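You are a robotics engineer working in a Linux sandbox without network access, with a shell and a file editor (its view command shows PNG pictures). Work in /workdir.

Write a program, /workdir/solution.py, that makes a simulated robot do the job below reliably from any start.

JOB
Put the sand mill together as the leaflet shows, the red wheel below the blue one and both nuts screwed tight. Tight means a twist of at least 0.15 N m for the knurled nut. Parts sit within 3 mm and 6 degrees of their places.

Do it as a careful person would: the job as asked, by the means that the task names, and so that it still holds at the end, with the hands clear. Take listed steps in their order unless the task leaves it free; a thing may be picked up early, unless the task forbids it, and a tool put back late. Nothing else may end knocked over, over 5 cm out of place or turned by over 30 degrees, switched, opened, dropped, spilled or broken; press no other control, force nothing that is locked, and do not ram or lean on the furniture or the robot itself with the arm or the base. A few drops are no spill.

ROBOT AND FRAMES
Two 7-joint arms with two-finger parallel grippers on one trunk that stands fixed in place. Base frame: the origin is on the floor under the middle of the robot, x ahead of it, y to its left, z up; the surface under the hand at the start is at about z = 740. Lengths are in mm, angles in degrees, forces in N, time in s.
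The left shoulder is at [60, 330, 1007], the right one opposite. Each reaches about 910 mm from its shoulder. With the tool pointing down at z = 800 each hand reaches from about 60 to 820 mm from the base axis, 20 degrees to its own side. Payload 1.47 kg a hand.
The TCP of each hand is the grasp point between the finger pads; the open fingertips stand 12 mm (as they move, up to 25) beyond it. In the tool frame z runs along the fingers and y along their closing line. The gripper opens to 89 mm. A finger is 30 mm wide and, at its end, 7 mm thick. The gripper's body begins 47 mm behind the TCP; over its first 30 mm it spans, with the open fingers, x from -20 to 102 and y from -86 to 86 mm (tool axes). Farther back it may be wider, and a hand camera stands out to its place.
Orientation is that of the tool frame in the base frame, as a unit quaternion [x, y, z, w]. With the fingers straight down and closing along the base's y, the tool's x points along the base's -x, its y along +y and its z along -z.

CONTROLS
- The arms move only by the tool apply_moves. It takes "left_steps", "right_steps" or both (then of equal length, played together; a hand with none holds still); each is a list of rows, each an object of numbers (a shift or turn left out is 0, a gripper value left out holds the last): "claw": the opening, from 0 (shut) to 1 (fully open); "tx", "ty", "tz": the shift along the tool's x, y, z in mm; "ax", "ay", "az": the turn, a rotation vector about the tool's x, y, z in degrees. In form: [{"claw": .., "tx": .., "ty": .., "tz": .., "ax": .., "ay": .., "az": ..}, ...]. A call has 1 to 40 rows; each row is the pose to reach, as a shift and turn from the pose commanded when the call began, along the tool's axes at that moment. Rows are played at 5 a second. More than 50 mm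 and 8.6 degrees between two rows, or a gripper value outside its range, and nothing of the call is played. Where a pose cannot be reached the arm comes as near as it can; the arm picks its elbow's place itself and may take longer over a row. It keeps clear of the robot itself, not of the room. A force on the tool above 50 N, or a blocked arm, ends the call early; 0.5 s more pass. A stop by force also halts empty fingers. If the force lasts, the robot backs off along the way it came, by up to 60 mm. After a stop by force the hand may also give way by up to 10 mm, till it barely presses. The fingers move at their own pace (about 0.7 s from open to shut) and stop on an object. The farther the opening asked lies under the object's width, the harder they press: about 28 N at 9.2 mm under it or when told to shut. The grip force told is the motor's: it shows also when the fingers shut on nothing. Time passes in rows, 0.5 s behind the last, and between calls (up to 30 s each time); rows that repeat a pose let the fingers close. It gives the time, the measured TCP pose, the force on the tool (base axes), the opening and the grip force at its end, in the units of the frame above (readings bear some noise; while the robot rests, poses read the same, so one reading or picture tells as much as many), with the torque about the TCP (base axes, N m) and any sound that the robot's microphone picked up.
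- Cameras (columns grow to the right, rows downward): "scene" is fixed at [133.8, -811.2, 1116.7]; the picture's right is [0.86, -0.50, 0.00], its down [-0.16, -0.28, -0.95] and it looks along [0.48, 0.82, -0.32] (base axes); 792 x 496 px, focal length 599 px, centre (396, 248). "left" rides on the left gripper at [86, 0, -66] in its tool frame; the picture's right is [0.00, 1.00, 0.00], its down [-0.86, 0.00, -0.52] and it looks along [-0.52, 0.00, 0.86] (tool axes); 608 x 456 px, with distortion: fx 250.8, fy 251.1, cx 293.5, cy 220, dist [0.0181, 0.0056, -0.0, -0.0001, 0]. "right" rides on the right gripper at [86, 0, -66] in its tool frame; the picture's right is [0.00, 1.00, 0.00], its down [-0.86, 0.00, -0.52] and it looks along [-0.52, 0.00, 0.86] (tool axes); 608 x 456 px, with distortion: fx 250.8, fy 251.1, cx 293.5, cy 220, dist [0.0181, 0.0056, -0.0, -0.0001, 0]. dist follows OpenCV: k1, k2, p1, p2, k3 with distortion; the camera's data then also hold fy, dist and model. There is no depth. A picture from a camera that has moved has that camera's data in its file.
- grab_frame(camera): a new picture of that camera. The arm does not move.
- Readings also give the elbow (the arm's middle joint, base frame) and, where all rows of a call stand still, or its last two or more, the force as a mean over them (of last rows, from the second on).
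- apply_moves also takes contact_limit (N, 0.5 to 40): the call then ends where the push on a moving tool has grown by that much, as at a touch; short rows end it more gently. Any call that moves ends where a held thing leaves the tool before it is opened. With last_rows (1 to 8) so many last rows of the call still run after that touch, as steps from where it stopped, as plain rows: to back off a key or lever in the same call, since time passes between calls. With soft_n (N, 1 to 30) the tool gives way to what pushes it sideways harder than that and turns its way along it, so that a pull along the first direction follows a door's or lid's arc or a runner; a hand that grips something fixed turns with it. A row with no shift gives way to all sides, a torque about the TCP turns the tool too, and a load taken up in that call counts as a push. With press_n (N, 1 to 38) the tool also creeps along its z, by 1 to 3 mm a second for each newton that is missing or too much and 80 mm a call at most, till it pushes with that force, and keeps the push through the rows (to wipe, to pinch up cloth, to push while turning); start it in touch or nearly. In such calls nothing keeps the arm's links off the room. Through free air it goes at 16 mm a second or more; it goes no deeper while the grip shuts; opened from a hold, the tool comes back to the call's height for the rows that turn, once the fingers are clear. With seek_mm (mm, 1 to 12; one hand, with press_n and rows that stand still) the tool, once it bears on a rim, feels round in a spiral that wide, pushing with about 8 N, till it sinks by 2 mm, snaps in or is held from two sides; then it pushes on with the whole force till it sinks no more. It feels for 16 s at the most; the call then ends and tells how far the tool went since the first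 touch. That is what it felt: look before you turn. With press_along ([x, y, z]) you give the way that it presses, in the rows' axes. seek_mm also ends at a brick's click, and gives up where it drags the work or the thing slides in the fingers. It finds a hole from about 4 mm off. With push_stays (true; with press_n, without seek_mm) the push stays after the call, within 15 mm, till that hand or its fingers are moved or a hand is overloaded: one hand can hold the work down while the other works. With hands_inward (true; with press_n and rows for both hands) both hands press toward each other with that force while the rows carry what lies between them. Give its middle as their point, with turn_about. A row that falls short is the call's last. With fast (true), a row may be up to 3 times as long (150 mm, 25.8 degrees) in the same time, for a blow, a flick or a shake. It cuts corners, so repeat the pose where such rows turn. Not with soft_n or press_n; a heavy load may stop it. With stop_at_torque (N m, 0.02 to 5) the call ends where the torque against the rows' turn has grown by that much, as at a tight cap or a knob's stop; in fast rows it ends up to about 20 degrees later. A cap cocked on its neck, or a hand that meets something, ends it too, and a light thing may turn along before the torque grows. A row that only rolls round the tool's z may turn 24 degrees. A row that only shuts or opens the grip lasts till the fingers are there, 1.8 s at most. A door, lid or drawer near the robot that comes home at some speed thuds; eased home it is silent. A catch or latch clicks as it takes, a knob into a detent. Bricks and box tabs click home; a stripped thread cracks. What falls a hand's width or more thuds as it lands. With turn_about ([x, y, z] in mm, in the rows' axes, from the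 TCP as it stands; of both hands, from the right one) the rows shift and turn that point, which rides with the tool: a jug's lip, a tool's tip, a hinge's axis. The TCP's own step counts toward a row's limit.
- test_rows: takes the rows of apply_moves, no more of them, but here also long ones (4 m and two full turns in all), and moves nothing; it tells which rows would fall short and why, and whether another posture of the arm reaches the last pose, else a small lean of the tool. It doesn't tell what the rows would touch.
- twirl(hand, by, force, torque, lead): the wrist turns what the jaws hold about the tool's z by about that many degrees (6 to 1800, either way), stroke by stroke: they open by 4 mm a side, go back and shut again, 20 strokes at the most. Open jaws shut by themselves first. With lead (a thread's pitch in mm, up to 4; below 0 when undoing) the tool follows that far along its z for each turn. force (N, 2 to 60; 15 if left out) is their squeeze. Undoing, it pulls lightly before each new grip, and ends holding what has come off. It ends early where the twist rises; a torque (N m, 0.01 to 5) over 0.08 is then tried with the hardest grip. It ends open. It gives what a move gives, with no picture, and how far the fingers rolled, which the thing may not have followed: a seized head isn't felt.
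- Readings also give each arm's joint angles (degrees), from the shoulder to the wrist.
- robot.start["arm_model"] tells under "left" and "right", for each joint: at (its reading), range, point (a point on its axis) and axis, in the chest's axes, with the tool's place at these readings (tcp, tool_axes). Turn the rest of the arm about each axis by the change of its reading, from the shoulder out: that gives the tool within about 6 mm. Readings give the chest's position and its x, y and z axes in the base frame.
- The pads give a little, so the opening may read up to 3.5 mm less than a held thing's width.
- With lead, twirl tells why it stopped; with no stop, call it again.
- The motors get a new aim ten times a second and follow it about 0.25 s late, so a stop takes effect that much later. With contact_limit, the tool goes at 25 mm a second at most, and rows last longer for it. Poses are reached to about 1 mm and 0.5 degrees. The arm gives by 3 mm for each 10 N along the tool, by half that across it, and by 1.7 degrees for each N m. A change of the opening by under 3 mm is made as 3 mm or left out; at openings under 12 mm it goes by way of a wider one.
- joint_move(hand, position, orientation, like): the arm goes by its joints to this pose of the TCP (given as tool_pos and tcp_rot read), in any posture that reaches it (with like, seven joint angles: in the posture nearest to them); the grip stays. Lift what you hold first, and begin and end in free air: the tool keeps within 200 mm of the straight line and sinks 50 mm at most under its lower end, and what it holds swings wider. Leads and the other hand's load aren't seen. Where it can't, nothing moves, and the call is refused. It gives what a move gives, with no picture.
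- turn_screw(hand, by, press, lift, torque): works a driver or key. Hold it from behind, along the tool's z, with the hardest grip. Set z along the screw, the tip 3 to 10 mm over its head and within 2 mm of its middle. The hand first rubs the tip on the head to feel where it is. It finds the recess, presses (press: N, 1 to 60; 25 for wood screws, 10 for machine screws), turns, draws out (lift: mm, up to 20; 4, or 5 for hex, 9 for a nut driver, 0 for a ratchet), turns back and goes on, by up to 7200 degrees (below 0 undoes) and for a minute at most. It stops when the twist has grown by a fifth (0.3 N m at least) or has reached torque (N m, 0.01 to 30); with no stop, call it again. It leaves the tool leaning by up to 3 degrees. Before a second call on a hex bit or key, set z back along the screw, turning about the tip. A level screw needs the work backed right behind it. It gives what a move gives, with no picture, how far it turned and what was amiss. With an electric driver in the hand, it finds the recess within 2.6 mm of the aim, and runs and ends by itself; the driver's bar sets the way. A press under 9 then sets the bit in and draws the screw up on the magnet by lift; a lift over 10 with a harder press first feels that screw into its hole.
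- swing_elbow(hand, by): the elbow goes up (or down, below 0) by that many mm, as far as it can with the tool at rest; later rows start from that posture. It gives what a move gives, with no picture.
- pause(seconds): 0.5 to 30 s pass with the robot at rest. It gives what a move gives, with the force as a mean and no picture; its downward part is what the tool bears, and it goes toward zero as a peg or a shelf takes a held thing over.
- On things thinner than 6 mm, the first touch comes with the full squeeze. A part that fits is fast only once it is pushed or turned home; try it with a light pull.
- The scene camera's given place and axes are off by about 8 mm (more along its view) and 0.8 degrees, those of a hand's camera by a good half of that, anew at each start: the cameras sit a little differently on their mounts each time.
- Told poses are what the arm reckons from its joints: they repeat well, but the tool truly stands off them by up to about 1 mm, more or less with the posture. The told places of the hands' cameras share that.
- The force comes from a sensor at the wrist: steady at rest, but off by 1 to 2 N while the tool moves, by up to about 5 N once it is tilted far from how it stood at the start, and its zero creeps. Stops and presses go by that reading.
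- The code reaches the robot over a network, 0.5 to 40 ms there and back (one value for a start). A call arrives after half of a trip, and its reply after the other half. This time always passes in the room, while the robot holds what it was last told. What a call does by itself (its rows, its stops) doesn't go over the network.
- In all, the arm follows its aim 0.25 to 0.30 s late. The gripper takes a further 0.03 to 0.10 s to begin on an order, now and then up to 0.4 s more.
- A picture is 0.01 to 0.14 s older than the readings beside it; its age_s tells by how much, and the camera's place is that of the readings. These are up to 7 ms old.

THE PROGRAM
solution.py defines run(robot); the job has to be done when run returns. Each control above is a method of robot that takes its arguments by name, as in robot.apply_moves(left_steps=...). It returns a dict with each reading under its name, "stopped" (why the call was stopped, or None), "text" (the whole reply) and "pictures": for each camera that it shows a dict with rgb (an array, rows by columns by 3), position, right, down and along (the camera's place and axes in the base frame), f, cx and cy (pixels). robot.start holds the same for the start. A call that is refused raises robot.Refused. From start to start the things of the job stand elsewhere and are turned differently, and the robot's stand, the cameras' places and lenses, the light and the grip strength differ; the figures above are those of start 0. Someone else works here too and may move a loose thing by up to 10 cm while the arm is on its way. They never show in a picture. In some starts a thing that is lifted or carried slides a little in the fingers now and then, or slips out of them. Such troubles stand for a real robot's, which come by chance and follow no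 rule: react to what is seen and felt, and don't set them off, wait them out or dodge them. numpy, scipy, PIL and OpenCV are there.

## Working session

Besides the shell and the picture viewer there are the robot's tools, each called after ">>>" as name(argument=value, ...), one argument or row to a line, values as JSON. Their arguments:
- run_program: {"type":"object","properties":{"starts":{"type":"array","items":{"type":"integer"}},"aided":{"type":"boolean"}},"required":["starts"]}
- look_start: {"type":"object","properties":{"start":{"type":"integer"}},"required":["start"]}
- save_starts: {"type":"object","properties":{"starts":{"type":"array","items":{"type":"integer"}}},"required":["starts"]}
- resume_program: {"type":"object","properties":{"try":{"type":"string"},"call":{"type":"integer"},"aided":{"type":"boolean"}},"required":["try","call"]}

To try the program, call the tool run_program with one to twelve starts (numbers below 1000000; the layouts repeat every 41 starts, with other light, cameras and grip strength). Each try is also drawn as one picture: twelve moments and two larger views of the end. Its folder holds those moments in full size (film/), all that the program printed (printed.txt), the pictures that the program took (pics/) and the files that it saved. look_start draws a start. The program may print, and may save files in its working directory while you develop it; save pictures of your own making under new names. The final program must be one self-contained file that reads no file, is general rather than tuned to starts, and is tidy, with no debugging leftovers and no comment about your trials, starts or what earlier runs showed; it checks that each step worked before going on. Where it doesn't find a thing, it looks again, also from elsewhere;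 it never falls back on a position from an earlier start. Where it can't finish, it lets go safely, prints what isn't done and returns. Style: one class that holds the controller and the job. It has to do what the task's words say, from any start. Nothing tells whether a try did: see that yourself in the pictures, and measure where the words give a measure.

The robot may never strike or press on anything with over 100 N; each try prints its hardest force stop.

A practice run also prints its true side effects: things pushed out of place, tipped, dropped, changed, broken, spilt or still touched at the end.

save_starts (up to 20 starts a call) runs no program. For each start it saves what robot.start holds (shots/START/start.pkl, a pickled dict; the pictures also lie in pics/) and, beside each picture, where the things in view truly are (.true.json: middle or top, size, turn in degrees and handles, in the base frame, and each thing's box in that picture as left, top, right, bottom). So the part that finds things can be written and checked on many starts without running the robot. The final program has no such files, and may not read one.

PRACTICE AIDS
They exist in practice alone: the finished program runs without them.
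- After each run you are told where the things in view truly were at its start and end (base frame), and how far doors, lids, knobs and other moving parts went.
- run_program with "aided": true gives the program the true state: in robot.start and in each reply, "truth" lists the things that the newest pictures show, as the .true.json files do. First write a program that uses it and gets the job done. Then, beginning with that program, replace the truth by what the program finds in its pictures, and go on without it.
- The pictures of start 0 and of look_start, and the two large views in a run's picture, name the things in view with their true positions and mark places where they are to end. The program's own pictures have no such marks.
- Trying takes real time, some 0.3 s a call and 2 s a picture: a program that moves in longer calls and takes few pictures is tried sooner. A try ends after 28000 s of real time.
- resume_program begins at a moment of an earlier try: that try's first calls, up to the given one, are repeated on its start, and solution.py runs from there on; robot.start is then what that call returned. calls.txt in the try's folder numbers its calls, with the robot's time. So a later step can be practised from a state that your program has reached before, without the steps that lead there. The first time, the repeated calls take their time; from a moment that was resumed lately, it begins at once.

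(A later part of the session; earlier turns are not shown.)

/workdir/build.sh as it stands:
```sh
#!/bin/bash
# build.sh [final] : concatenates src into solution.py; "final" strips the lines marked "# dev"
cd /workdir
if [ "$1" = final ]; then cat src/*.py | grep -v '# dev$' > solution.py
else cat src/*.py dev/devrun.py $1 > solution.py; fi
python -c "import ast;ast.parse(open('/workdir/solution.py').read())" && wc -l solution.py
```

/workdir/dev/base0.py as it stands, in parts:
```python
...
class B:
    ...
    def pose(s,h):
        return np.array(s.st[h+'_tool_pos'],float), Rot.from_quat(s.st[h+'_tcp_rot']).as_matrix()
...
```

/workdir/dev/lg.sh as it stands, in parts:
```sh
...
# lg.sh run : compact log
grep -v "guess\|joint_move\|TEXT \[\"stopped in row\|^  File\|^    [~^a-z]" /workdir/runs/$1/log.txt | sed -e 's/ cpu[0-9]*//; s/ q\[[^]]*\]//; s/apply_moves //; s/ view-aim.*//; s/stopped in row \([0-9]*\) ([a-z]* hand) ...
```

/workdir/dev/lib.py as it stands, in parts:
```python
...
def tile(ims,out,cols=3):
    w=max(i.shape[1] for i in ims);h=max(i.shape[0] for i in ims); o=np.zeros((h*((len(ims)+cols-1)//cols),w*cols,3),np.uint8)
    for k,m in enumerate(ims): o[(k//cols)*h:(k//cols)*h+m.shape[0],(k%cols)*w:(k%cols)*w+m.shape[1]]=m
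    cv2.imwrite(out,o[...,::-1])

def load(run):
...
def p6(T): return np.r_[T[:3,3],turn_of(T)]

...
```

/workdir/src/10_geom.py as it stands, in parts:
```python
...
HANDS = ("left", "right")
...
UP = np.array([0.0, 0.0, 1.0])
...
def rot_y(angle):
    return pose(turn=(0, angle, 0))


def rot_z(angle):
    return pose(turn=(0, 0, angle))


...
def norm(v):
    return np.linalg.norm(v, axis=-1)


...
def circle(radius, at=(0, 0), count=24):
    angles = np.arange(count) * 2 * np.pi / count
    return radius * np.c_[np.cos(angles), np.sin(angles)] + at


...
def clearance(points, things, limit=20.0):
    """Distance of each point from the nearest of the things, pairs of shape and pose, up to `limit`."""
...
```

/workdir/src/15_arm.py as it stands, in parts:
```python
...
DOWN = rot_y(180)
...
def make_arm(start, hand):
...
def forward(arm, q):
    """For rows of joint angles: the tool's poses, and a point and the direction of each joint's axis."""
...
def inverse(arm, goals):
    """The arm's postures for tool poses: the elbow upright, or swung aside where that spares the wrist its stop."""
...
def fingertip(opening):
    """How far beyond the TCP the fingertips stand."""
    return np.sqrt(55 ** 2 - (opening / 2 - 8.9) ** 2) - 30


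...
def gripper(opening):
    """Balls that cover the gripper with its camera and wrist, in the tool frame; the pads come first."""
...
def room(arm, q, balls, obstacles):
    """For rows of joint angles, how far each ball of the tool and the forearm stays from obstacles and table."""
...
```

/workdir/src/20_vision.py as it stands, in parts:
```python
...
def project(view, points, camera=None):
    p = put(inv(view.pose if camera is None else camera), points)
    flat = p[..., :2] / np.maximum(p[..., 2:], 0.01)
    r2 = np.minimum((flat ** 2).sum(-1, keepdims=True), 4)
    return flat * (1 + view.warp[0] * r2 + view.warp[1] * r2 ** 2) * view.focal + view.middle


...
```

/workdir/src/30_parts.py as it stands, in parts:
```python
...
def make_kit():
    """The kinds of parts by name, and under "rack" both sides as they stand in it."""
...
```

View /workdir/v/a.png

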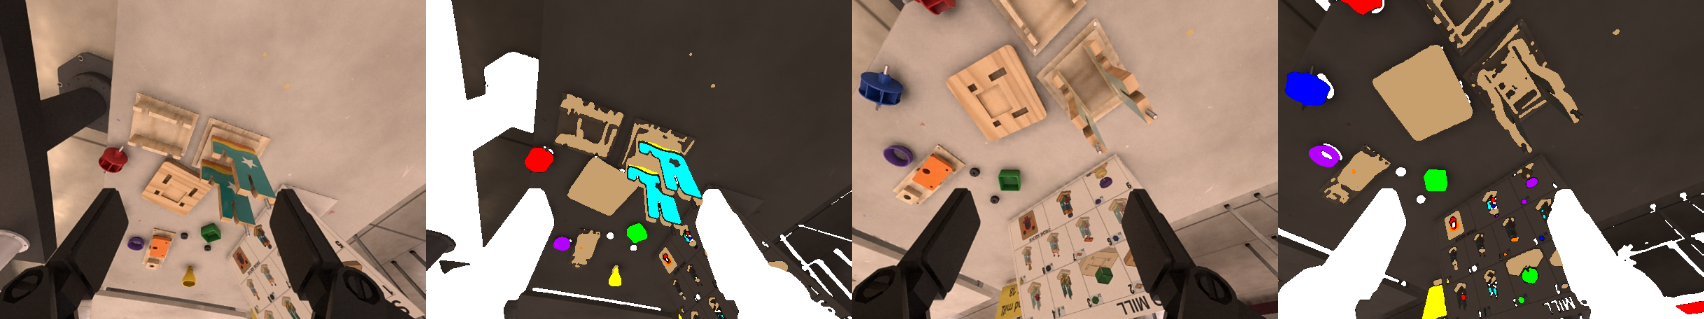

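>>> run_program(
  starts=[236,5174,5038,5058,5081,5140,5057,5127,5152,5075,5163,5046],
)

```text
start 236: the program ran to its end; ended at 851 s after 313 calls; force stops 0; side effects: none; picture: runs/077_start236/film.png
truly, at the start (base frame, mm): mill base middle [555.0, 120.0, 751.0], turned -15.0 degrees; catch tub middle [719.0, -29.0, 755.0], turned 49.0 degrees; mill side middle [642.0, 315.0, 847.0], turned -90.0 degrees; mill side middle [642.0, 245.0, 847.0], turned -90.0 degrees; paddle wheel middle [382.0, 174.0, 768.0], turned 70.0 degrees; paddle wheel middle [398.0, -37.0, 768.0], turned -77.0 degrees; mill bridge middle [570.0, -161.0, 763.0], turned -86.0 degrees; mill funnel middle [726.0, -292.0, 771.0], turned 6.0 degrees; mill sieve middle [487.0, -186.0, 750.0], turned 7.0 degrees; knurled nut middle [641.0, -89.0, 746.0], turned -98.0 degrees; knurled nut middle [744.0, -129.0, 746.0], turned 8.0 degrees
truly, at the end (base frame, mm): mill base middle [556.0, 117.0, 751.0], turned -16.0 degrees; catch tub middle [553.0, 106.0, 772.0], turned 74.0 degrees; mill side middle [595.0, 105.0, 847.0], turned -16.0 degrees; mill side middle [516.0, 127.0, 847.0], turned -16.0 degrees; paddle wheel middle [548.0, 88.0, 824.0], turned 165.0 degrees; paddle wheel middle [559.0, 128.0, 884.0], turned -15.0 degrees; mill bridge middle [560.0, 133.0, 932.0], turned -16.0 degrees; mill funnel middle [556.0, 118.0, 954.0], turned 124.0 degrees; mill sieve middle [556.0, 118.0, 986.0], turned 126.0 degrees; knurled nut middle [605.0, 140.0, 943.0], turned -19.0 degrees; knurled nut middle [526.0, 162.0, 943.0], turned 94.0 degrees
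The sand mill is built, and both nuts are tight.
t 850.6 cpu 102 pics 73

start 5174: the program ran to its end; ended at 913 s after 326 calls; force stops 0; side effects: none; picture: runs/077_start5174/film.png
truly, at the start (base frame, mm): mill base middle [572.0, 65.0, 751.0], turned -169.0 degrees; catch tub middle [445.0, -178.0, 755.0], turned 110.0 degrees; mill side middle [642.0, 265.0, 847.0], turned -90.0 degrees; mill side middle [642.0, 195.0, 847.0], turned -90.0 degrees; paddle wheel middle [401.0, 8.0, 768.0], turned 48.0 degrees; paddle wheel middle [406.0, 330.0, 772.0], turned 70.0 degrees; mill bridge middle [564.0, -245.0, 763.0], turned -90.0 degrees; mill funnel middle [789.0, -294.0, 771.0], turned -89.0 degrees; mill sieve middle [557.0, -101.0, 750.0], turned -22.0 degrees; knurled nut middle [416.0, -372.0, 746.0], turned -109.0 degrees; knurled nut middle [659.0, -401.0, 746.0], turned 160.0 degrees
truly, at the end (base frame, mm): mill base middle [574.0, 63.0, 751.0], turned -166.0 degrees; catch tub middle [572.0, 73.0, 772.0], turned -166.0 degrees; mill side middle [534.0, 54.0, 847.0], turned -166.0 degrees; mill side middle [614.0, 74.0, 847.0], turned -166.0 degrees; paddle wheel middle [567.0, 93.0, 824.0], turned -166.0 degrees; paddle wheel middle [576.0, 51.0, 884.0], turned 14.0 degrees; mill bridge middle [578.0, 47.0, 932.0], turned -166.0 degrees; mill funnel middle [574.0, 61.0, 954.0], turned -25.0 degrees; mill sieve middle [574.0, 61.0, 986.0], turned -46.0 degrees; knurled nut middle [543.0, 19.0, 943.0], turned -115.0 degrees; knurled nut middle [623.0, 39.0, 943.0], turned 77.0 degrees
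The sand mill is built, and both nuts are tight.
t 913.0 cpu 125 pics 79

start 5038: the program ran to its end; ended at 1250 s after 462 calls; force stops 0; side effects: none; picture: runs/077_start5038/film.png
truly, at the start (base frame, mm): mill base middle [637.0, -63.0, 751.0], turned -4.0 degrees; catch tub middle [783.0, -402.0, 755.0], turned 41.0 degrees; mill side middle [642.0, 215.0, 847.0], turned -90.0 degrees; mill side middle [642.0, 145.0, 847.0], turned -90.0 degrees; paddle wheel middle [515.0, 110.0, 768.0], turned -8.0 degrees; paddle wheel middle [420.0, -14.0, 768.0], turned -46.0 degrees; mill bridge middle [570.0, -298.0, 763.0], turned -81.0 degrees; mill funnel middle [679.0, -240.0, 771.0], turned 12.0 degrees; mill sieve middle [403.0, -250.0, 750.0], turned 104.0 degrees; knurled nut middle [853.0, -250.0, 746.0], turned 68.0 degrees; knurled nut middle [629.0, -480.0, 746.0], turned 85.0 degrees
truly, at the end (base frame, mm): mill base middle [582.0, -49.0, 751.0], turned -4.0 degrees; catch tub middle [582.0, -59.0, 772.0], turned 86.0 degrees; mill side middle [624.0, -52.0, 847.0], turned -3.0 degrees; mill side middle [541.0, -47.0, 847.0], turned -3.0 degrees; paddle wheel middle [581.0, -79.0, 824.0], turned 177.0 degrees; paddle wheel middle [584.0, -37.0, 884.0], turned -3.0 degrees; mill bridge middle [584.0, -32.0, 932.0], turned -3.0 degrees; mill funnel middle [679.0, -240.0, 771.0], turned 12.0 degrees; mill sieve middle [403.0, -250.0, 750.0], turned 104.0 degrees; knurled nut middle [543.0, -11.0, 943.0], turned -92.0 degrees
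Setback: the red wheel has slipped out of the fingers
Setback: the nut 2 isn't between the pads
Setback: no hand gets at the nut 2
Setback: no hand gets at the nut 2
Setback: no hand gets at the nut 2
Setback: no hand gets at the nut 2
Setback: no hand gets at the nut 2
Setback: no hand gets at the nut 2
Setback: no hand gets at the nut 2
Setback: no hand gets at the nut 2
Setback: no hand gets at the nut 2
Not in place: nut 2, funnel, sieve
t 1249.7 cpu 356 pics 155

start 5058: the program ran to its end; ended at 875 s after 325 calls; force stops 0; side effects: none; picture: runs/077_start5058/film.png
truly, at the start (base frame, mm): mill base middle [585.0, -45.0, 751.0], turned 77.0 degrees; catch tub middle [512.0, -493.0, 755.0], turned -15.0 degrees; mill side middle [592.0, 215.0, 847.0], turned -90.0 degrees; mill side middle [592.0, 145.0, 847.0], turned -90.0 degrees; paddle wheel middle [362.0, 30.0, 768.0], turned 37.0 degrees; paddle wheel middle [555.0, 298.0, 768.0], turned -121.0 degrees; mill bridge middle [520.0, -260.0, 763.0], turned -87.0 degrees; mill funnel middle [404.0, -281.0, 771.0], turned 125.0 degrees; mill sieve middle [387.0, -395.0, 750.0], turned 40.0 degrees; knurled nut middle [379.0, -198.0, 746.0], turned -54.0 degrees; knurled nut middle [654.0, -338.0, 746.0], turned -67.0 degrees
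truly, at the end (base frame, mm): mill base middle [583.0, -42.0, 751.0], turned 77.0 degrees; catch tub middle [593.0, -44.0, 772.0], turned -13.0 degrees; mill side middle [593.0, -2.0, 847.0], turned 76.0 degrees; mill side middle [575.0, -83.0, 847.0], turned 77.0 degrees; paddle wheel middle [612.0, -50.0, 824.0], turned -103.0 degrees; paddle wheel middle [571.0, -40.0, 884.0], turned -103.0 degrees; mill bridge middle [567.0, -39.0, 932.0], turned 77.0 degrees; mill funnel middle [582.0, -42.0, 954.0], turned 134.0 degrees; mill sieve middle [583.0, -42.0, 986.0], turned -169.0 degrees; knurled nut middle [558.0, 6.0, 943.0], turned -102.0 degrees; knurled nut middle [539.0, -74.0, 943.0], turned -169.0 degrees
Setback: the red wheel isn't where it was
The sand mill is built, and both nuts are tight.
t 874.7 cpu 103 pics 86

start 5081: the program ran to its end; ended at 786 s after 278 calls; force stops 0; side effects: none; picture: runs/077_start5081/film.png
truly, at the start (base frame, mm): mill base middle [345.0, 94.0, 751.0], turned -102.0 degrees; catch tub middle [512.0, -440.0, 755.0], turned 21.0 degrees; mill side middle [542.0, 265.0, 847.0], turned -90.0 degrees; mill side middle [542.0, 195.0, 847.0], turned -90.0 degrees; paddle wheel middle [537.0, 102.0, 768.0], turned 30.0 degrees; paddle wheel middle [331.0, -89.0, 768.0], turned -134.0 degrees; mill bridge middle [461.0, -205.0, 763.0], turned -88.0 degrees; mill funnel middle [543.0, -75.0, 771.0], turned 38.0 degrees; mill sieve middle [356.0, -244.0, 750.0], turned 179.0 degrees; knurled nut middle [564.0, 9.0, 746.0], turned -18.0 degrees; knurled nut middle [291.0, -273.0, 746.0], turned -125.0 degrees
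truly, at the end (base frame, mm): mill base middle [342.0, 91.0, 751.0], turned -102.0 degrees; mill side middle [333.0, 51.0, 848.0], turned -102.0 degrees; mill side middle [350.0, 131.0, 848.0], turned -102.0 degrees; paddle wheel middle [313.0, 97.0, 824.0], turned -102.0 degrees; mill bridge middle [359.0, 87.0, 932.0], turned -101.0 degrees; mill funnel middle [344.0, 90.0, 954.0], turned 149.0 degrees; mill sieve middle [344.0, 90.0, 986.0], turned -179.0 degrees; knurled nut middle [368.0, 43.0, 943.0], turned 4.0 degrees; knurled nut middle [385.0, 123.0, 943.0], turned -75.0 degrees
The sand mill is built, and both nuts are tight.
t 786.4 cpu 101 pics 71

start 5140: the program ran to its end; ended at 809 s after 298 calls; force stops 0; side effects: none; picture: runs/077_start5140/film.png
truly, at the start (base frame, mm): mill base middle [585.0, -45.0, 751.0], turned 77.0 degrees; catch tub middle [512.0, -493.0, 755.0], turned -15.0 degrees; mill side middle [592.0, 215.0, 847.0], turned -90.0 degrees; mill side middle [592.0, 145.0, 847.0], turned -90.0 degrees; paddle wheel middle [362.0, 30.0, 768.0], turned 37.0 degrees; paddle wheel middle [555.0, 298.0, 768.0], turned -121.0 degrees; mill bridge middle [520.0, -260.0, 763.0], turned -87.0 degrees; mill funnel middle [404.0, -281.0, 771.0], turned 125.0 degrees; mill sieve middle [387.0, -395.0, 750.0], turned 40.0 degrees; knurled nut middle [379.0, -198.0, 746.0], turned -54.0 degrees; knurled nut middle [654.0, -338.0, 746.0], turned -67.0 degrees
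truly, at the end (base frame, mm): mill base middle [583.0, -42.0, 751.0], turned 76.0 degrees; catch tub middle [593.0, -44.0, 772.0], turned -14.0 degrees; mill side middle [594.0, -3.0, 848.0], turned 77.0 degrees; mill side middle [574.0, -82.0, 848.0], turned 77.0 degrees; paddle wheel middle [613.0, -49.0, 824.0], turned -104.0 degrees; paddle wheel middle [571.0, -39.0, 884.0], turned -104.0 degrees; mill bridge middle [567.0, -38.0, 932.0], turned 76.0 degrees; mill funnel middle [582.0, -42.0, 954.0], turned 148.0 degrees; mill sieve middle [583.0, -42.0, 986.0], turned -151.0 degrees; knurled nut middle [558.0, 6.0, 943.0], turned -3.0 degrees; knurled nut middle [539.0, -74.0, 943.0], turned -20.0 degrees
The sand mill is built, and both nuts are tight.
t 809.4 cpu 97 pics 70

start 5057: the program ran to its end; ended at 843 s after 302 calls; force stops 0; side effects: none; picture: runs/077_start5057/film.png
truly, at the start (base frame, mm): mill base middle [617.0, 0.0, 751.0], turned -172.0 degrees; catch tub middle [450.0, -80.0, 755.0], turned -67.0 degrees; mill side middle [642.0, 265.0, 847.0], turned -90.0 degrees; mill side middle [642.0, 195.0, 847.0], turned -90.0 degrees; paddle wheel middle [634.0, 111.0, 768.0], turned 12.0 degrees; paddle wheel middle [414.0, 132.0, 768.0], turned -26.0 degrees; mill bridge middle [565.0, -200.0, 763.0], turned -90.0 degrees; mill funnel middle [487.0, -377.0, 759.0], turned -81.0 degrees; mill sieve middle [486.0, -244.0, 750.0], turned 96.0 degrees; knurled nut middle [682.0, -119.0, 746.0], turned -117.0 degrees; knurled nut middle [748.0, 77.0, 746.0], turned 78.0 degrees
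truly, at the end (base frame, mm): mill base middle [604.0, -1.0, 751.0], turned -171.0 degrees; catch tub middle [603.0, 8.0, 772.0], turned 9.0 degrees; mill side middle [563.0, -7.0, 848.0], turned -172.0 degrees; mill side middle [644.0, 6.0, 848.0], turned -172.0 degrees; paddle wheel middle [600.0, 29.0, 824.0], turned 9.0 degrees; paddle wheel middle [606.0, -14.0, 884.0], turned 9.0 degrees; mill bridge middle [606.0, -18.0, 932.0], turned -172.0 degrees; mill funnel middle [604.0, -3.0, 954.0], turned -127.0 degrees; mill sieve middle [604.0, -2.0, 987.0], turned 104.0 degrees; knurled nut middle [569.0, -43.0, 943.0], turned 172.0 degrees; knurled nut middle [649.0, -30.0, 944.0], turned -34.0 degrees
The sand mill is built, and both nuts are tight.
t 843.1 cpu 97 pics 72

start 5127: the program ran to its end; ended at 921 s after 329 calls; force stops 0; side effects: none; picture: runs/077_start5127/film.png
truly, at the start (base frame, mm): mill base middle [719.0, 15.0, 751.0], turned -85.0 degrees; catch tub middle [507.0, -330.0, 755.0], turned 2.0 degrees; mill side middle [692.0, 265.0, 847.0], turned -90.0 degrees; mill side middle [692.0, 195.0, 847.0], turned -90.0 degrees; paddle wheel middle [499.0, 327.0, 768.0], turned -38.0 degrees; paddle wheel middle [561.0, 100.0, 768.0], turned -99.0 degrees; mill bridge middle [622.0, -247.0, 763.0], turned -86.0 degrees; mill funnel middle [759.0, -222.0, 771.0], turned 83.0 degrees; mill sieve middle [751.0, -375.0, 750.0], turned 143.0 degrees; knurled nut middle [548.0, -30.0, 746.0], turned -152.0 degrees; knurled nut middle [469.0, -75.0, 746.0], turned 152.0 degrees
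truly, at the end (base frame, mm): mill base middle [597.0, -17.0, 751.0], turned -85.0 degrees; catch tub middle [586.0, -18.0, 772.0], turned 5.0 degrees; mill side middle [600.0, -59.0, 847.0], turned -85.0 degrees; mill side middle [592.0, 24.0, 847.0], turned -85.0 degrees; paddle wheel middle [567.0, -20.0, 824.0], turned -85.0 degrees; paddle wheel middle [610.0, -16.0, 884.0], turned 95.0 degrees; mill bridge middle [614.0, -17.0, 932.0], turned -85.0 degrees; mill funnel middle [599.0, -18.0, 954.0], turned 64.0 degrees; mill sieve middle [600.0, -18.0, 986.0], turned -178.0 degrees; knurled nut middle [636.0, -56.0, 943.0], turned -163.0 degrees; knurled nut middle [629.0, 27.0, 943.0], turned 173.0 degrees
Setback: the red wheel isn't where it was
The sand mill is built, and both nuts are tight.
t 921.4 cpu 113 pics 83

start 5152: the program ran to its end; ended at 818 s after 273 calls; force stops 0; side effects: none; picture: runs/077_start5152/film.png
truly, at the start (base frame, mm): mill base middle [480.0, -14.0, 751.0], turned 85.0 degrees; catch tub middle [637.0, -44.0, 755.0], turned -93.0 degrees; mill side middle [642.0, 265.0, 847.0], turned -90.0 degrees; mill side middle [642.0, 195.0, 847.0], turned -90.0 degrees; paddle wheel middle [399.0, 141.0, 768.0], turned 119.0 degrees; paddle wheel middle [639.0, 352.0, 768.0], turned -90.0 degrees; mill bridge middle [570.0, -210.0, 763.0], turned -87.0 degrees; mill funnel middle [813.0, -249.0, 771.0], turned 9.0 degrees; mill sieve middle [488.0, -325.0, 750.0], turned -87.0 degrees; knurled nut middle [501.0, -192.0, 746.0], turned 3.0 degrees; knurled nut middle [665.0, 131.0, 746.0], turned 101.0 degrees
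truly, at the end (base frame, mm): mill base middle [477.0, -10.0, 751.0], turned 85.0 degrees; catch tub middle [486.0, -10.0, 772.0], turned -95.0 degrees; mill side middle [481.0, 31.0, 848.0], turned 85.0 degrees; mill side middle [474.0, -51.0, 848.0], turned 86.0 degrees; paddle wheel middle [507.0, -13.0, 824.0], turned -94.0 degrees; paddle wheel middle [464.0, -9.0, 884.0], turned 86.0 degrees; mill bridge middle [460.0, -8.0, 932.0], turned 86.0 degrees; mill funnel middle [475.0, -9.0, 954.0], turned -91.0 degrees; mill sieve middle [475.0, -9.0, 986.0], turned 14.0 degrees; knurled nut middle [438.0, -48.0, 943.0], turned -124.0 degrees; knurled nut middle [444.0, 34.0, 943.0], turned 89.0 degrees
The sand mill is built, and both nuts are tight.
t 817.7 cpu 97 pics 71

start 5075: the program ran to its end; ended at 839 s after 298 calls; force stops 0; side effects: none; picture: runs/077_start5075/film.png
truly, at the start (base frame, mm): mill base middle [521.0, 60.0, 751.0], turned 92.0 degrees; catch tub middle [681.0, -89.0, 755.0], turned -155.0 degrees; mill side middle [642.0, 365.0, 847.0], turned -90.0 degrees; mill side middle [642.0, 295.0, 847.0], turned -90.0 degrees; paddle wheel middle [411.0, 216.0, 768.0], turned 78.0 degrees; paddle wheel middle [585.0, 466.0, 768.0], turned 17.0 degrees; mill bridge middle [568.0, -146.0, 763.0], turned -83.0 degrees; mill funnel middle [746.0, -235.0, 771.0], turned 123.0 degrees; mill sieve middle [451.0, -268.0, 750.0], turned 66.0 degrees; knurled nut middle [713.0, 5.0, 746.0], turned -51.0 degrees; knurled nut middle [603.0, -360.0, 746.0], turned 43.0 degrees
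truly, at the end (base frame, mm): mill base middle [518.0, 64.0, 751.0], turned 92.0 degrees; catch tub middle [528.0, 64.0, 772.0], turned 2.0 degrees; mill side middle [518.0, 105.0, 847.0], turned 91.0 degrees; mill side middle [520.0, 22.0, 847.0], turned 92.0 degrees; paddle wheel middle [548.0, 64.0, 824.0], turned 92.0 degrees; paddle wheel middle [505.0, 62.0, 884.0], turned 91.0 degrees; mill bridge middle [501.0, 64.0, 932.0], turned 91.0 degrees; mill funnel middle [516.0, 64.0, 954.0], turned -56.0 degrees; mill sieve middle [516.0, 64.0, 986.0], turned 73.0 degrees; knurled nut middle [481.0, 104.0, 943.0], turned 39.0 degrees; knurled nut middle [484.0, 21.0, 943.0], turned 118.0 degrees
Setback: the nut 2 isn't between the pads
The sand mill is built, and both nuts are tight.
t 838.5 cpu 98 pics 79

start 5163: the program ran to its end; ended at 814 s after 281 calls; force stops 0; side effects: none; picture: runs/077_start5163/film.png
truly, at the start (base frame, mm): mill base middle [345.0, 94.0, 751.0], turned -102.0 degrees; catch tub middle [512.0, -440.0, 755.0], turned 21.0 degrees; mill side middle [542.0, 265.0, 847.0], turned -90.0 degrees; mill side middle [542.0, 195.0, 847.0], turned -90.0 degrees; paddle wheel middle [537.0, 102.0, 768.0], turned 30.0 degrees; paddle wheel middle [331.0, -89.0, 768.0], turned -134.0 degrees; mill bridge middle [461.0, -205.0, 763.0], turned -88.0 degrees; mill funnel middle [543.0, -75.0, 771.0], turned 38.0 degrees; mill sieve middle [356.0, -244.0, 750.0], turned 179.0 degrees; knurled nut middle [564.0, 9.0, 746.0], turned -18.0 degrees; knurled nut middle [291.0, -273.0, 746.0], turned -125.0 degrees; leaflet middle [826.0, -90.0, 873.0], turned -102.0 degrees
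truly, at the end (base frame, mm): mill base middle [343.0, 91.0, 751.0], turned -102.0 degrees; catch tub middle [332.0, 93.0, 772.0], turned 78.0 degrees; mill side middle [333.0, 52.0, 848.0], turned -102.0 degrees; mill side middle [350.0, 132.0, 847.0], turned -102.0 degrees; paddle wheel middle [313.0, 97.0, 824.0], turned -102.0 degrees; paddle wheel middle [355.0, 89.0, 884.0], turned -102.0 degrees; mill bridge middle [359.0, 88.0, 932.0], turned -102.0 degrees; mill funnel middle [345.0, 91.0, 954.0], turned 45.0 degrees; mill sieve middle [345.0, 92.0, 986.0], turned -161.0 degrees; knurled nut middle [386.0, 124.0, 943.0], turned -1.0 degrees; knurled nut middle [369.0, 44.0, 943.0], turned -70.0 degrees
The sand mill is built, and both nuts are tight.
t 814.1 cpu 98 pics 69

start 5046: the program ran to its end; ended at 1075 s after 514 calls; force stops 0; side effects: mill low on the floor; picture: runs/077_start5046/film.png
truly, at the start (base frame, mm): mill base middle [631.0, 122.0, 751.0], turned 3.0 degrees; catch tub middle [497.0, -95.0, 755.0], turned -52.0 degrees; mill side middle [692.0, 365.0, 847.0], turned -90.0 degrees; mill side middle [692.0, 295.0, 847.0], turned -90.0 degrees; paddle wheel middle [463.0, 107.0, 768.0], turned -176.0 degrees; paddle wheel middle [690.0, 452.0, 768.0], turned -95.0 degrees; mill bridge middle [626.0, -139.0, 763.0], turned -84.0 degrees; mill funnel middle [746.0, -94.0, 771.0], turned -43.0 degrees; mill sieve middle [691.0, -259.0, 750.0], turned 57.0 degrees; knurled nut middle [577.0, -6.0, 746.0], turned -153.0 degrees; knurled nut middle [792.0, 27.0, 746.0], turned -151.0 degrees
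truly, at the end (base frame, mm): mill base middle [627.0, 124.0, 751.0], turned 3.0 degrees; catch tub middle [627.0, 115.0, 772.0], turned 3.0 degrees; mill side middle [668.0, 125.0, 847.0], turned 3.0 degrees; mill side middle [585.0, 121.0, 847.0], turned 3.0 degrees; paddle wheel middle [222.0, 175.0, 28.0], turned 72.0 degrees; paddle wheel middle [690.0, 452.0, 768.0], turned -95.0 degrees; mill bridge middle [626.0, -139.0, 763.0], turned -84.0 degrees; mill funnel middle [746.0, -94.0, 771.0], turned -43.0 degrees; mill sieve middle [691.0, -259.0, 750.0], turned 57.0 degrees; knurled nut middle [577.0, -6.0, 746.0], turned -153.0 degrees; knurled nut middle [792.0, 27.0, 746.0], turned -151.0 degrees
Setback: the red wheel has slipped out of the fingers
Setback: the red wheel can't be found
Setback: the red wheel can't be found
Setback: the red wheel can't be found
Setback: the red wheel can't be found
Setback: the red wheel can't be found
Setback: the red wheel can't be found
Setback: the red wheel can't be found
Setback: the red wheel can't be found
Setback: the red wheel can't be found
Not in place: red wheel, blue wheel, bridge, nut 1, nut 2, funnel, sieve
t 1074.9 cpu 243 pics 212
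```

```bash
cd /workdir; for r in 077_start5038 077_start5075 066_start231 066_start235; do echo == $r; n=$(grep -n "isn't between" runs/$r/log.txt | head -1 | cut -d: -f1); sed -n "1,${n}p" runs/$r/log.txt | tac | sed '/^plan/q' | tac | grep -v "joint_move" | sed -E 's/ cpu[0-9]+//; s/ q\[[^]]*\]//; s/ M\[[^]]*\]//; s/ miss.*//; s/ view-aim.*//' | cut -c1-170; tail -n +$n runs/$r/log.txt | grep -m3 "^review nut 2\|^found nut\|^rough nut\|^close nut" | cut -c1-150; done
```

```text
== 077_start5038
plan nut 2 right 13.45 [ 849.17 -248.17  770.95  168.64  -19.19   48.27] [ 401.34    7.68  771.04  -75.42 -130.63  -21.63] False
  #244 605.4s apply_moves r n2  pos[543.7, -10.6, 1000.5] F[-0.6, -1.0, -0.1] w34.4/0.1 
  #247 look right v64
   follow 1.0 1.0 [ 0.65 -1.45 -0.  ]
  sight [ 0.65 -1.45 -0.  ] [-0. -0.  0.] 1.0
  #248 609.4s apply_moves r n1  pos[821.3, -242.5, 818.0] F[-0.8, -0.8, -0.1] w34.4/0.1 
  #249 613.8s apply_moves r n19 {'contact_limit': 6} pos[850.0, -249.2, 771.2] F[-0.7, -0.9, 0.2] w34.4/0.1 
  #250 615.0s apply_moves r n2  pos[850.0, -249.2, 771.2] F[-0.7, -1.0, 0.3] w14.4/0.1 
  #251 616.1s apply_moves r n2  pos[850.0, -249.2, 771.3] F[-0.7, -1.0, 0.2] w34.4/0.1 
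  #252 617.3s apply_moves r n3  pos[831.0, -245.8, 798.6] F[-1.0, -0.9, -0.4] w34.4/0.2 
  #253 618.1s apply_moves r n1  pos[832.5, -245.2, 802.5] F[-0.7, -1.1, 0.0] w34.4/0.1 
SETBACK the nut 2 isn't between the pads
review nut 2 4 0.0 0.0
found nut 2 [ 945.29 -233.21  740.     -0.      0.     -1.29] 1.0
review nut 2 4 1.0 1.0
== 077_start5075
plan nut 2 left 12.24 [712.98   6.31 769.09 172.11 -41.43  15.06] [ 420.48 -110.    769.09   -0.   -170.     -0.  ] False
  #192 508.7s apply_moves l n2  pos[299.4, 499.6, 1089.8] F[1.0, 0.8, -0.3] w33.9/0.0 
  #196 look left v51
   follow 1.0 1.0 [1.41 1.58 0.01]
  sight [1.41 1.58 0.01] [ 0.03 -0.01 -0.98] 1.0
  #197 518.7s apply_moves l n1  pos[705.7, 12.4, 823.4] F[0.3, 0.6, -0.4] w33.9/0.0 
  #198 523.0s apply_moves l n19 {'contact_limit': 6} pos[714.3, 7.8, 768.5] F[0.4, 0.8, -0.2] w33.9/0.0 
  #199 524.1s apply_moves l n2  pos[714.3, 7.9, 768.4] F[0.4, 0.7, -0.2] w13.9/0.1 
  #200 525.3s apply_moves l n2  pos[714.2, 8.0, 769.6] F[0.7, 0.7, -0.3] w33.9/0.1 
  #201 526.6s apply_moves l n3  pos[708.7, 10.4, 803.1] F[0.6, 0.9, -0.4] w33.9/0.2 
SETBACK the nut 2 isn't between the pads
review nut 2 4 0.21 0.0
found nut 2 [629.05 -12.02 740.     0.     0.    -1.36] 0.98
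== 066_start231
plan nut 2 right 6.5 [ 391.41 -289.57  766.87 -178.5   -23.19   -0.  ] [ 463.56  -47.87  963.87 -124.53  129.97    0.  ] True
  #258 568.9s apply_moves r n2  pos[469.9, 31.9, 1001.9] F[0.5, -0.1, 0.5] w34.8/0.0 
  #261 look right v68
   follow 1.0 1.0 [ 0.45  0.22 -0.01]
  sight [ 0.45  0.22 -0.01] [ 0.   -0.01 -7.35] 1.0
  collar 0.9931183 32.86
  #262 573.8s apply_moves r n2  pos[391.7, -289.1, 821.7] F[0.4, -0.1, 0.5] w34.8/0.0 
  #263 578.2s apply_moves r n19 {'contact_limit': 6} pos[392.4, -288.9, 767.0] F[0.6, -0.2, 0.4] w34.8/0.1 
  #264 579.3s apply_moves r n2  pos[392.3, -288.9, 767.1] F[0.3, -0.3, 0.4] w14.7/0.1 
  #265 580.5s apply_moves r n2  pos[392.3, -288.9, 767.1] F[0.3, -0.3, 0.5] w34.8/0.1 
  #266 581.6s apply_moves r n3  pos[391.4, -289.2, 802.0] F[0.5, -0.3, 0.4] w34.8/0.0 
SETBACK the nut 2 isn't between the pads
review nut 2 4 0.0 0.0
found nut 2 [ 344.3  -368.02  740.     -0.     -0.     -2.4 ] 1.0
== 066_start235
plan nut 2 right 6.74 [ 566.26 -368.32  766.87  175.13  -41.59   -0.  ] [546.47 106.81 963.87 171.89  53.43  -0.  ] True
  #200 505.2s apply_moves r n2  pos[479.6, 59.3, 999.7] F[-0.7, 0.0, 0.1] w34.5/0.0 
  #203 look right v50
   follow 1.0 1.0 [ 1.49  0.04 -0.  ]
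  sight [ 1.49  0.04 -0.  ] [-0.01 -0.    0.45] 1.0
  collar 1.0069159 32.72
  #204 508.9s apply_moves r n1  pos[567.3, -368.2, 822.2] F[-0.3, 0.1, 0.2] w34.5/0.0 
  #205 513.2s apply_moves r n19 {'contact_limit': 6} pos[568.0, -368.2, 767.2] F[-0.7, -0.1, 0.2] w34.5/0.1 
  #206 514.4s apply_moves r n2  pos[568.2, -368.2, 767.3] F[-0.8, 0.0, 0.2] w14.5/0.0 
  #207 515.5s apply_moves r n2  pos[568.2, -368.2, 767.3] F[-0.7, -0.2, 0.3] w34.5/0.2 
  #208 516.7s apply_moves r n3  pos[567.6, -368.1, 802.0] F[-0.6, 0.0, 0.1] w34.5/0.1 
SETBACK the nut 2 isn't between the pads
review nut 2 4 0.0 0.0
found nut 2 [ 633.18 -337.66  740.      0.      0.     -0.5 ] 1.0
```

```bash
cd /workdir/dev && cat > t_far.py <<'E'
from lib import *
d=load('077_start5038'); kit=make_kit(); arms={h:make_arm(d['start'],h) for h in HANDS}; arm=arms['right']
S=d['snap'][max(d['snap'])]; P=S['poses']; T=P['nut 2']
others=d['fixtures']+[(kit[n.split()[0]].form,X) for n,X in P.items() if n!='nut 2']
print('span',arm.span,'shoulder',arm.points[0],'nut',T[:3,3],'leaflet',p6(d['fixtures'][-1][1]),'gap to things',clearance(T[None,:3,3]+6*UP,others,200.))
away=np.degrees(np.arctan2(*(T[:3,3]-arm.points[0])[1::-1]))
for lean in (40,50,55,60,66,72,78):
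  for flip in (0,180):
    tool=pose(T[:3,3]+13*UP)@rot_z(away+180)@rot_y(lean)@pose((0,0,fingertip(0)))@DOWN@rot_z(flip)
    q,s=inverse(arm,tool[None]); F,pts,_=forward(arm,q); g=room(arm,q,gripper(0),others)
    print(lean,flip,q[0].round(),'strain',s[0].round(2),'miss',norm(F[0,:3,3]-tool[:3,3]).round(1),'slack',(arm.span-norm(pts[0,4]-arm.points[0])).round(1),'gap',g.min().round(1),g.argmin())
i=[k for k,p in enumerate(d['pics']) if p['hand']=='right' and p['call']>253][2]
v=d['view'](i); im=v.rgb.astype(np.uint8).copy(); cv2.circle(im,tuple(project(v,T[:3,3]).astype(int)),16,(255,0,255),2); tile([im],'/workdir/v/a.png',1)
E
python t_far.py
```

```text
span 648.8477118403849 shoulder [  60.03 -330.11 1007.  ] nut [ 945.44 -233.41  739.66] leaflet [825.74  93.18 740.     0.     0.   -21.  ] gap to things [53.1]
40 0 [ 6. 81.  0. 36.  0. 23. -0.] strain inf miss 20.3 slack 4.3 gap 7.4 15
40 180 [  6.  81.   0.  36.   0.  23. 180.] strain inf miss 20.3 slack 4.3 gap 7.5 12
50 0 [ 6. 92.  0. 23.  0. 15. -0.] strain inf miss 0.3 slack -0.0 gap 2.7 0
50 180 [  6.  92.   0.  23.   0.  15. 180.] strain inf miss 0.2 slack -0.0 gap -15.3 186
55 0 [ 6. 88.  0. 35.  0.  2. -0.] strain inf miss 0.0 slack 3.4 gap -11.4 189
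55 180 [  6.  88.   0.  35.   0.   2. 180.] strain inf miss 0.1 slack 3.4 gap -27.3 186
60 0 [ 6. 90.  0. 36.  1. -5. -1.] strain inf miss 0.0 slack 3.9 gap -34.9 189
60 180 [  6.  90.   0.  36.   1.  -5. 179.] strain inf miss 0.1 slack 3.9 gap -39.1 186
66 0 [  6.  96.   0.  28.  -0. -10.   0.] strain inf miss 0.0 slack 0.6 gap -54.8 189
66 180 [   6.   96.    0.   28.   -0.  -10. -180.] strain inf miss 0.1 slack 0.6 gap -54.8 189
72 0 [  6. 100.   0.  25.  -0. -17.   0.] strain inf miss 7.1 slack 0.1 gap -39.9 189
72 180 [   6.  100.    0.   25.   -0.  -17. -180.] strain inf miss 7.1 slack 0.1 gap -63.6 186
78 0 [  6.  93.   0.  43.  -0. -33.   0.] strain inf miss 27.6 slack 10.2 gap -46.1 189
78 180 [   6.   93.    0.   43.   -0.  -33. -180.] strain inf miss 27.6 slack 10.2 gap -67.0 186
```

View /workdir/v/a.png

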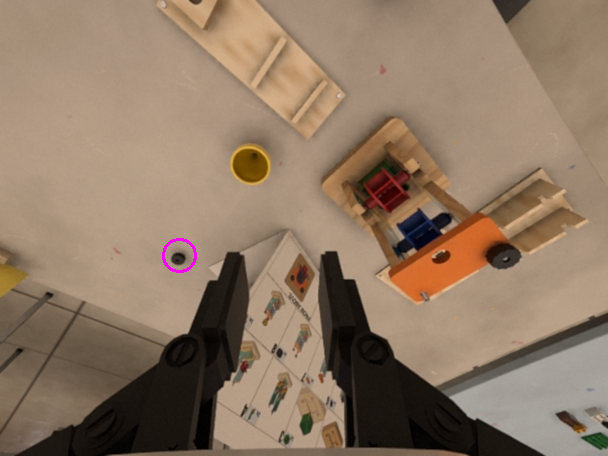

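```bash
cd /workdir && r=077_start5046; n=$(grep -n "SETBACK" runs/$r/log.txt | head -1 | cut -d: -f1); sed -n "1,$((n+4))p" runs/$r/log.txt | tail -19 | sed -E 's/ cpu[0-9]+//; s/ q\[[^]]*\]//; s/ M\[[^]]*\]//; s/ miss.*//; s/ view-aim.*//' | cut -c1-210; cat dev/slips.py | head -30; python dev/slips.py 2>&1 | tail -45 | cut -c1-170
```

```text
   follow 0.93 0.93 [-0.38 -0.37 -0.08]
  placed side 2 [ 0.36 -0.61 -0.08] 0.52 0.93
plan red wheel left 5.58 [ 462.84  107.03  802.84 -122.85 -131.38   -0.19] [ 628.72   88.58  858.51 -125.59  118.67   10.99] True
  #102 203.5s apply_moves l n2  pos[666.8, 146.6, 976.8] F[-0.3, 0.2, -0.4] w41.1/0.0 
  #103 206.4s joint_move l n0  pos[463.0, 106.3, 988.0] F[0.2, 0.2, -0.3] w41.1/0.1 
  #104 207.6s joint_move l n0  pos[463.3, 107.2, 857.6] F[0.1, 0.3, -0.5] w41.1/0.0 
  #105 look left v31
   follow 0.95 0.95 [ 0.51  0.52 -0.03]
  sight [ 0.51  0.52 -0.03] [ 0.    0.03 -0.21] 0.95
  #106 208.5s apply_moves l n1  pos[463.2, 107.3, 857.9] F[0.1, 0.3, -0.3] w41.1/0.1 
  #107 212.9s apply_moves l n19 {'contact_limit': 6} pos[463.2, 107.5, 802.8] F[-0.1, 0.0, 0.1] w41.1/0.0 
  #108 214.1s apply_moves l n2  pos[463.1, 107.6, 802.8] F[-0.3, 0.1, 0.1] w32.8/28.8 
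  #109 215.6s apply_moves l n4  pos[462.8, 107.7, 849.2] F[-0.1, 0.4, -0.3] w21.3/0.1 stopped in row 4 (left hand): the held thing left the tool; the commanded pose is now the measured one
     TEXT ['stopped in row 4 (left hand): the held thing left the tool; the commanded pose is now the measured one']
SETBACK the red wheel has slipped out of the fingers
  #110 216.6s pause l n0 {'seconds': 0.5} pos[462.9, 107.6, 849.3] F[0.1, 0.3, -0.4] w21.3/0.1 
     TEXT ['heard: thud, thud']
  #111 219.1s joint_move l n0  pos[399.7, 399.7, 1069.2] F[-0.2, 0.1, -0.2] w21.3/0.1 
  #112 look left v32
import glob, re, sys
import numpy as np
for f in sorted(glob.glob('/workdir/runs/0*_start*/log.txt')):
    run = f.split('/')[-2]
    if int(run[:3]) not in (20, 21, 22, 23, 24, 33, 34, 35, 36, 44, 51) and int(run[:3]) < 52:
        continue
    L = open(f).read().splitlines()
    for i, l in enumerate(L):
        if l.startswith('SETBACK') and 'slipped' in l:
            calls = [x for x in L[:i] if re.match(r'\s+#\d+ [\d.]+s', x)]
            last = calls[-1]
            k = max(j for j, x in enumerate(calls) if re.search(r'w[\d.]+/[0-5]\.', x) and j < len(calls) - 1 and x.split()[4] == last.split()[4])
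            grip = calls[k + 1]
            P = lambda s: np.array(eval(re.search(r'pos(\[[^\]]*\])', s).group(1)))
            t = lambda s: float(s.split()[1][:-1])
            name = l.split('the ')[1].split(' has')[0]
            found = [x for x in L[i:] if x.startswith(('found ' + name, 'close ' + name))][:1]
            pos = re.findall(r'-?\d+\.\d*', found[0].split('[')[1])[:2] if found and '[' in found[0] else None
            moved = None if pos is None else round(float(np.linalg.norm(np.array(pos, float) - P(last)[:2])))
            print(f"{run:13s} {name:10s} {last.split()[3]:11s} calls {len(calls) - k - 2:2d} dt {t(last) - t(grip):5.1f} from grip {np.round(P(last) - P(grip))} at {np.round(P(last))} found {pos} {moved} {found and found[0].split()[-1]}")
021_start36   blue wheel apply_moves calls  1 dt   1.7 from grip [-0. -1. 66.] at [419. -15. 867.] found ['487.03', '44.52'] 90 0.87
021_start5    tub        joint_move  calls 185 dt 419.7 from grip [ 95. -66. 289.] at [ 486. -222. 1064.] found ['474.86', '-494.'] 273 0.77
021_start7    side 2     joint_move  calls 430 dt 999.8 from grip [-330.  226.  177.] at [ 380.  490. 1102.] found None None []
022_start3    nut 1      joint_move  calls  2 dt   4.8 from grip [-18. -10.  51.] at [771.  16. 822.] found ['786.51', '23.37'] 17 1.0
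023_start6    red wheel  joint_move  calls  2 dt   6.4 from grip [  13. -213.  166.] at [570. 182. 969.] found ['552.15', '108.09'] 76 0.43
023_start7    side 2     joint_move  calls  2 dt   3.1 from grip [-1. -8. 50.] at [711. 257. 958.] found None None 0.0
024_start11   bridge     joint_move  calls  2 dt   3.0 from grip [-47.  49. 266.] at [ 473. -111. 1041.] found ['418.91', '-104.91'] 54 0.88
024_start12   tub        apply_moves calls  1 dt   1.3 from grip [ 0.  0. 30.] at [ 712. -254.  804.] found None None []
024_start12   bridge     apply_moves calls  1 dt   1.3 from grip [ 0. -0. 44.] at [ 621. -167.  821.] found None None []
024_start12   sieve      apply_moves calls  0 dt   0.0 from grip [0. 0. 0.] at [ 468. -172.  804.] found None None []
033_start5    nut 1      joint_move  calls  2 dt   4.5 from grip [140. 256. 215.] at [463.  18. 982.] found ['570.8', '-1.36'] 110 0.83
034_start129  side 1     joint_move  calls  2 dt   3.6 from grip [-25. -51.  58.] at [687. 194. 964.] found ['684.48', '163.86'] 30 0.83
034_start129  blue wheel apply_moves calls  1 dt   1.4 from grip [ 0. -0. 58.] at [490. 192. 861.] found ['512.54', '187.06'] 24 0.89
034_start129  nut 1      joint_move  calls  3 dt   5.6 from grip [ -1.  -0. 126.] at [787.  85. 896.] found ['751.11', '69.36'] 39 1.0
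035_start125  blue wheel joint_move  calls  2 dt   5.0 from grip [  0.  -0. 223.] at [ 552.  103. 1026.] found None None 0.0
035_start143  nut 1      joint_move  calls  3 dt   7.2 from grip [-134.  -24.  179.] at [597. -49. 950.] found ['547.48', '-12.86'] 62 0.81
036_start153  sieve      apply_moves calls  1 dt   1.2 from grip [-1. -0. 34.] at [ 380. -249.  808.] found None None []
036_start155  blue wheel apply_moves calls  1 dt   1.6 from grip [-0.  0. 54.] at [584. 466. 857.] found ['703.97', '475.72'] 120 0.73
044_start164  nut 2      joint_move  calls  3 dt   8.2 from grip [-331.  -25.  155.] at [429. -45. 925.] found ['503.41', '-43.27'] 75 0.9
051_start173  tub        joint_move  calls  0 dt   0.0 from grip [0. 0. 0.] at [665. 117. 804.] found None None []
051_start173  sieve      joint_move  calls  2 dt   3.6 from grip [36. 79. 92.] at [ 522. -174.  865.] found ['481.69', '-214.13'] 57 0.84
051_start175  red wheel  joint_move  calls  2 dt   9.3 from grip [  45. -200.  114.] at [466. 196. 917.] found None None 0.0
051_start176  red wheel  apply_moves calls  1 dt   1.2 from grip [ 0.  0. 47.] at [689. 128. 850.] found ['657.12', '126.97'] 32 0.79
051_start176  nut 2      joint_move  calls  3 dt   4.6 from grip [-78. 288. 204.] at [567. -76. 971.] found ['696.55', '-152.89'] 151 0.85
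051_start176  nut 2      joint_move  calls  3 dt  13.7 from grip [ 3. 79. 73.] at [702. -91. 838.] found ['652.15', '-37.42'] 73 1.0
056_start184  nut 2      joint_move  calls  3 dt   7.0 from grip [-129.  -17.  186.] at [601. -41. 957.] found ['365.7', '-556.46'] 567 0.38
061_start183  sieve      joint_move  calls  3 dt   6.6 from grip [ -5. 185. 260.] at [ 619.  -96. 1034.] found ['649.82', '-116.64'] 37 0.88
062_start193  red wheel  apply_moves calls  0 dt   0.0 from grip [0. 0. 0.] at [439. 340. 861.] found None None []
062_start194  sieve      joint_move  calls  2 dt   3.8 from grip [108. 127. 180.] at [ 488. -123.  954.] found ['473.62', '-74.06'] 51 0.64
062_start195  nut 2      joint_move  calls  3 dt   7.7 from grip [-383.  197.   65.] at [360.  69. 834.] found ['383.37', '-657.5'] 727 0.42
062_start198  bridge     joint_move  calls  3 dt   5.8 from grip [-11.  80. 201.] at [ 612. -138.  979.] found ['650.6', '-116.69'] 44 0.92
062_start198  bridge     joint_move  calls  2 dt   3.1 from grip [-35.  27. 231.] at [ 615.  -86. 1000.] found ['617.35', '-91.42'] 6 0.88
062_start203  side 1     joint_move  calls  2 dt   3.4 from grip [-25. -25.  70.] at [688. 119. 979.] found ['690.98', '100.62'] 19 0.86
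062_start203  nut 2      apply_moves calls  4 dt   9.8 from grip [-235.  152.   13.] at [ 450. -200.  782.] found ['450.4', '-198.09'] 2 1.0
066_start232  nut 1      joint_move  calls  3 dt   5.4 from grip [-36.  98. 241.] at [ 466.  -94. 1008.] found ['432.15', '-133.1'] 52 0.85
066_start234  bridge     apply_moves calls  1 dt   1.5 from grip [ 0. -0. 46.] at [ 568. -112.  822.] found None None []
066_start237  nut 2      joint_move  calls  2 dt   5.7 from grip [ 0. -0. 76.] at [750.  67. 846.] found ['742.39', '84.81'] 19 0.96
077_start5038 red wheel  joint_move  calls  4 dt  14.4 from grip [ -20. -439.  283.] at [ 493. -332. 1086.] found ['504.88', '-419.44'] 88 0.89
077_start5046 red wheel  apply_moves calls  1 dt   1.5 from grip [-0.  0. 46.] at [463. 108. 849.] found ['837.12', '21.31'] 384 0.05
```

```bash
cd /workdir && ./build.sh final && grep -n "log(\|# dev\|snap(\|pickle" solution.py; awk 'length>120' solution.py | wc -l; diff final_065.py solution.py | grep '^>' | cut -c1-125; cp solution.py final_078.py; rm -rf src_078; cp -r src src_078
```

```text
1858 solution.py
0
> def bright_pixels(rgb):
>     top = rgb.max(2)
>     return rgb[top > 0.55 * np.percentile(top, 80)]
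> 
> 
> def tint_of(picture):
>     """A picture's main colour, at a brightness of 1. Mostly it tells how the camera shows the table's grey."""
>     pixels = bright_pixels(picture["rgb"][::3, ::3])
>     return np.median(pixels / pixels.mean(1, keepdims=True), axis=0)
> 
> 
> def make_view(picture, hand, place, opening, fix, tint):
>     """A hand's picture with its camera's pose and its colours, balanced on what shows in about the camera's tint."""
>     bright = bright_pixels(smooth) / tint
>     plain = bright[bright.min(1) > 0.89 * bright.max(1)]
>     grey = tint * (np.median(plain, axis=0) if len(plain) > 2000 else 160)
>         self.tints = {hand: [] for hand in HANDS}
>         self.tints[hand].append(tint_of(picture))
>         tint = np.median(self.tints[hand], axis=0)
>         return make_view(picture, hand, self.tool(hand)[:3, 3], self.opening(hand), self.fix[hand], tint)
```

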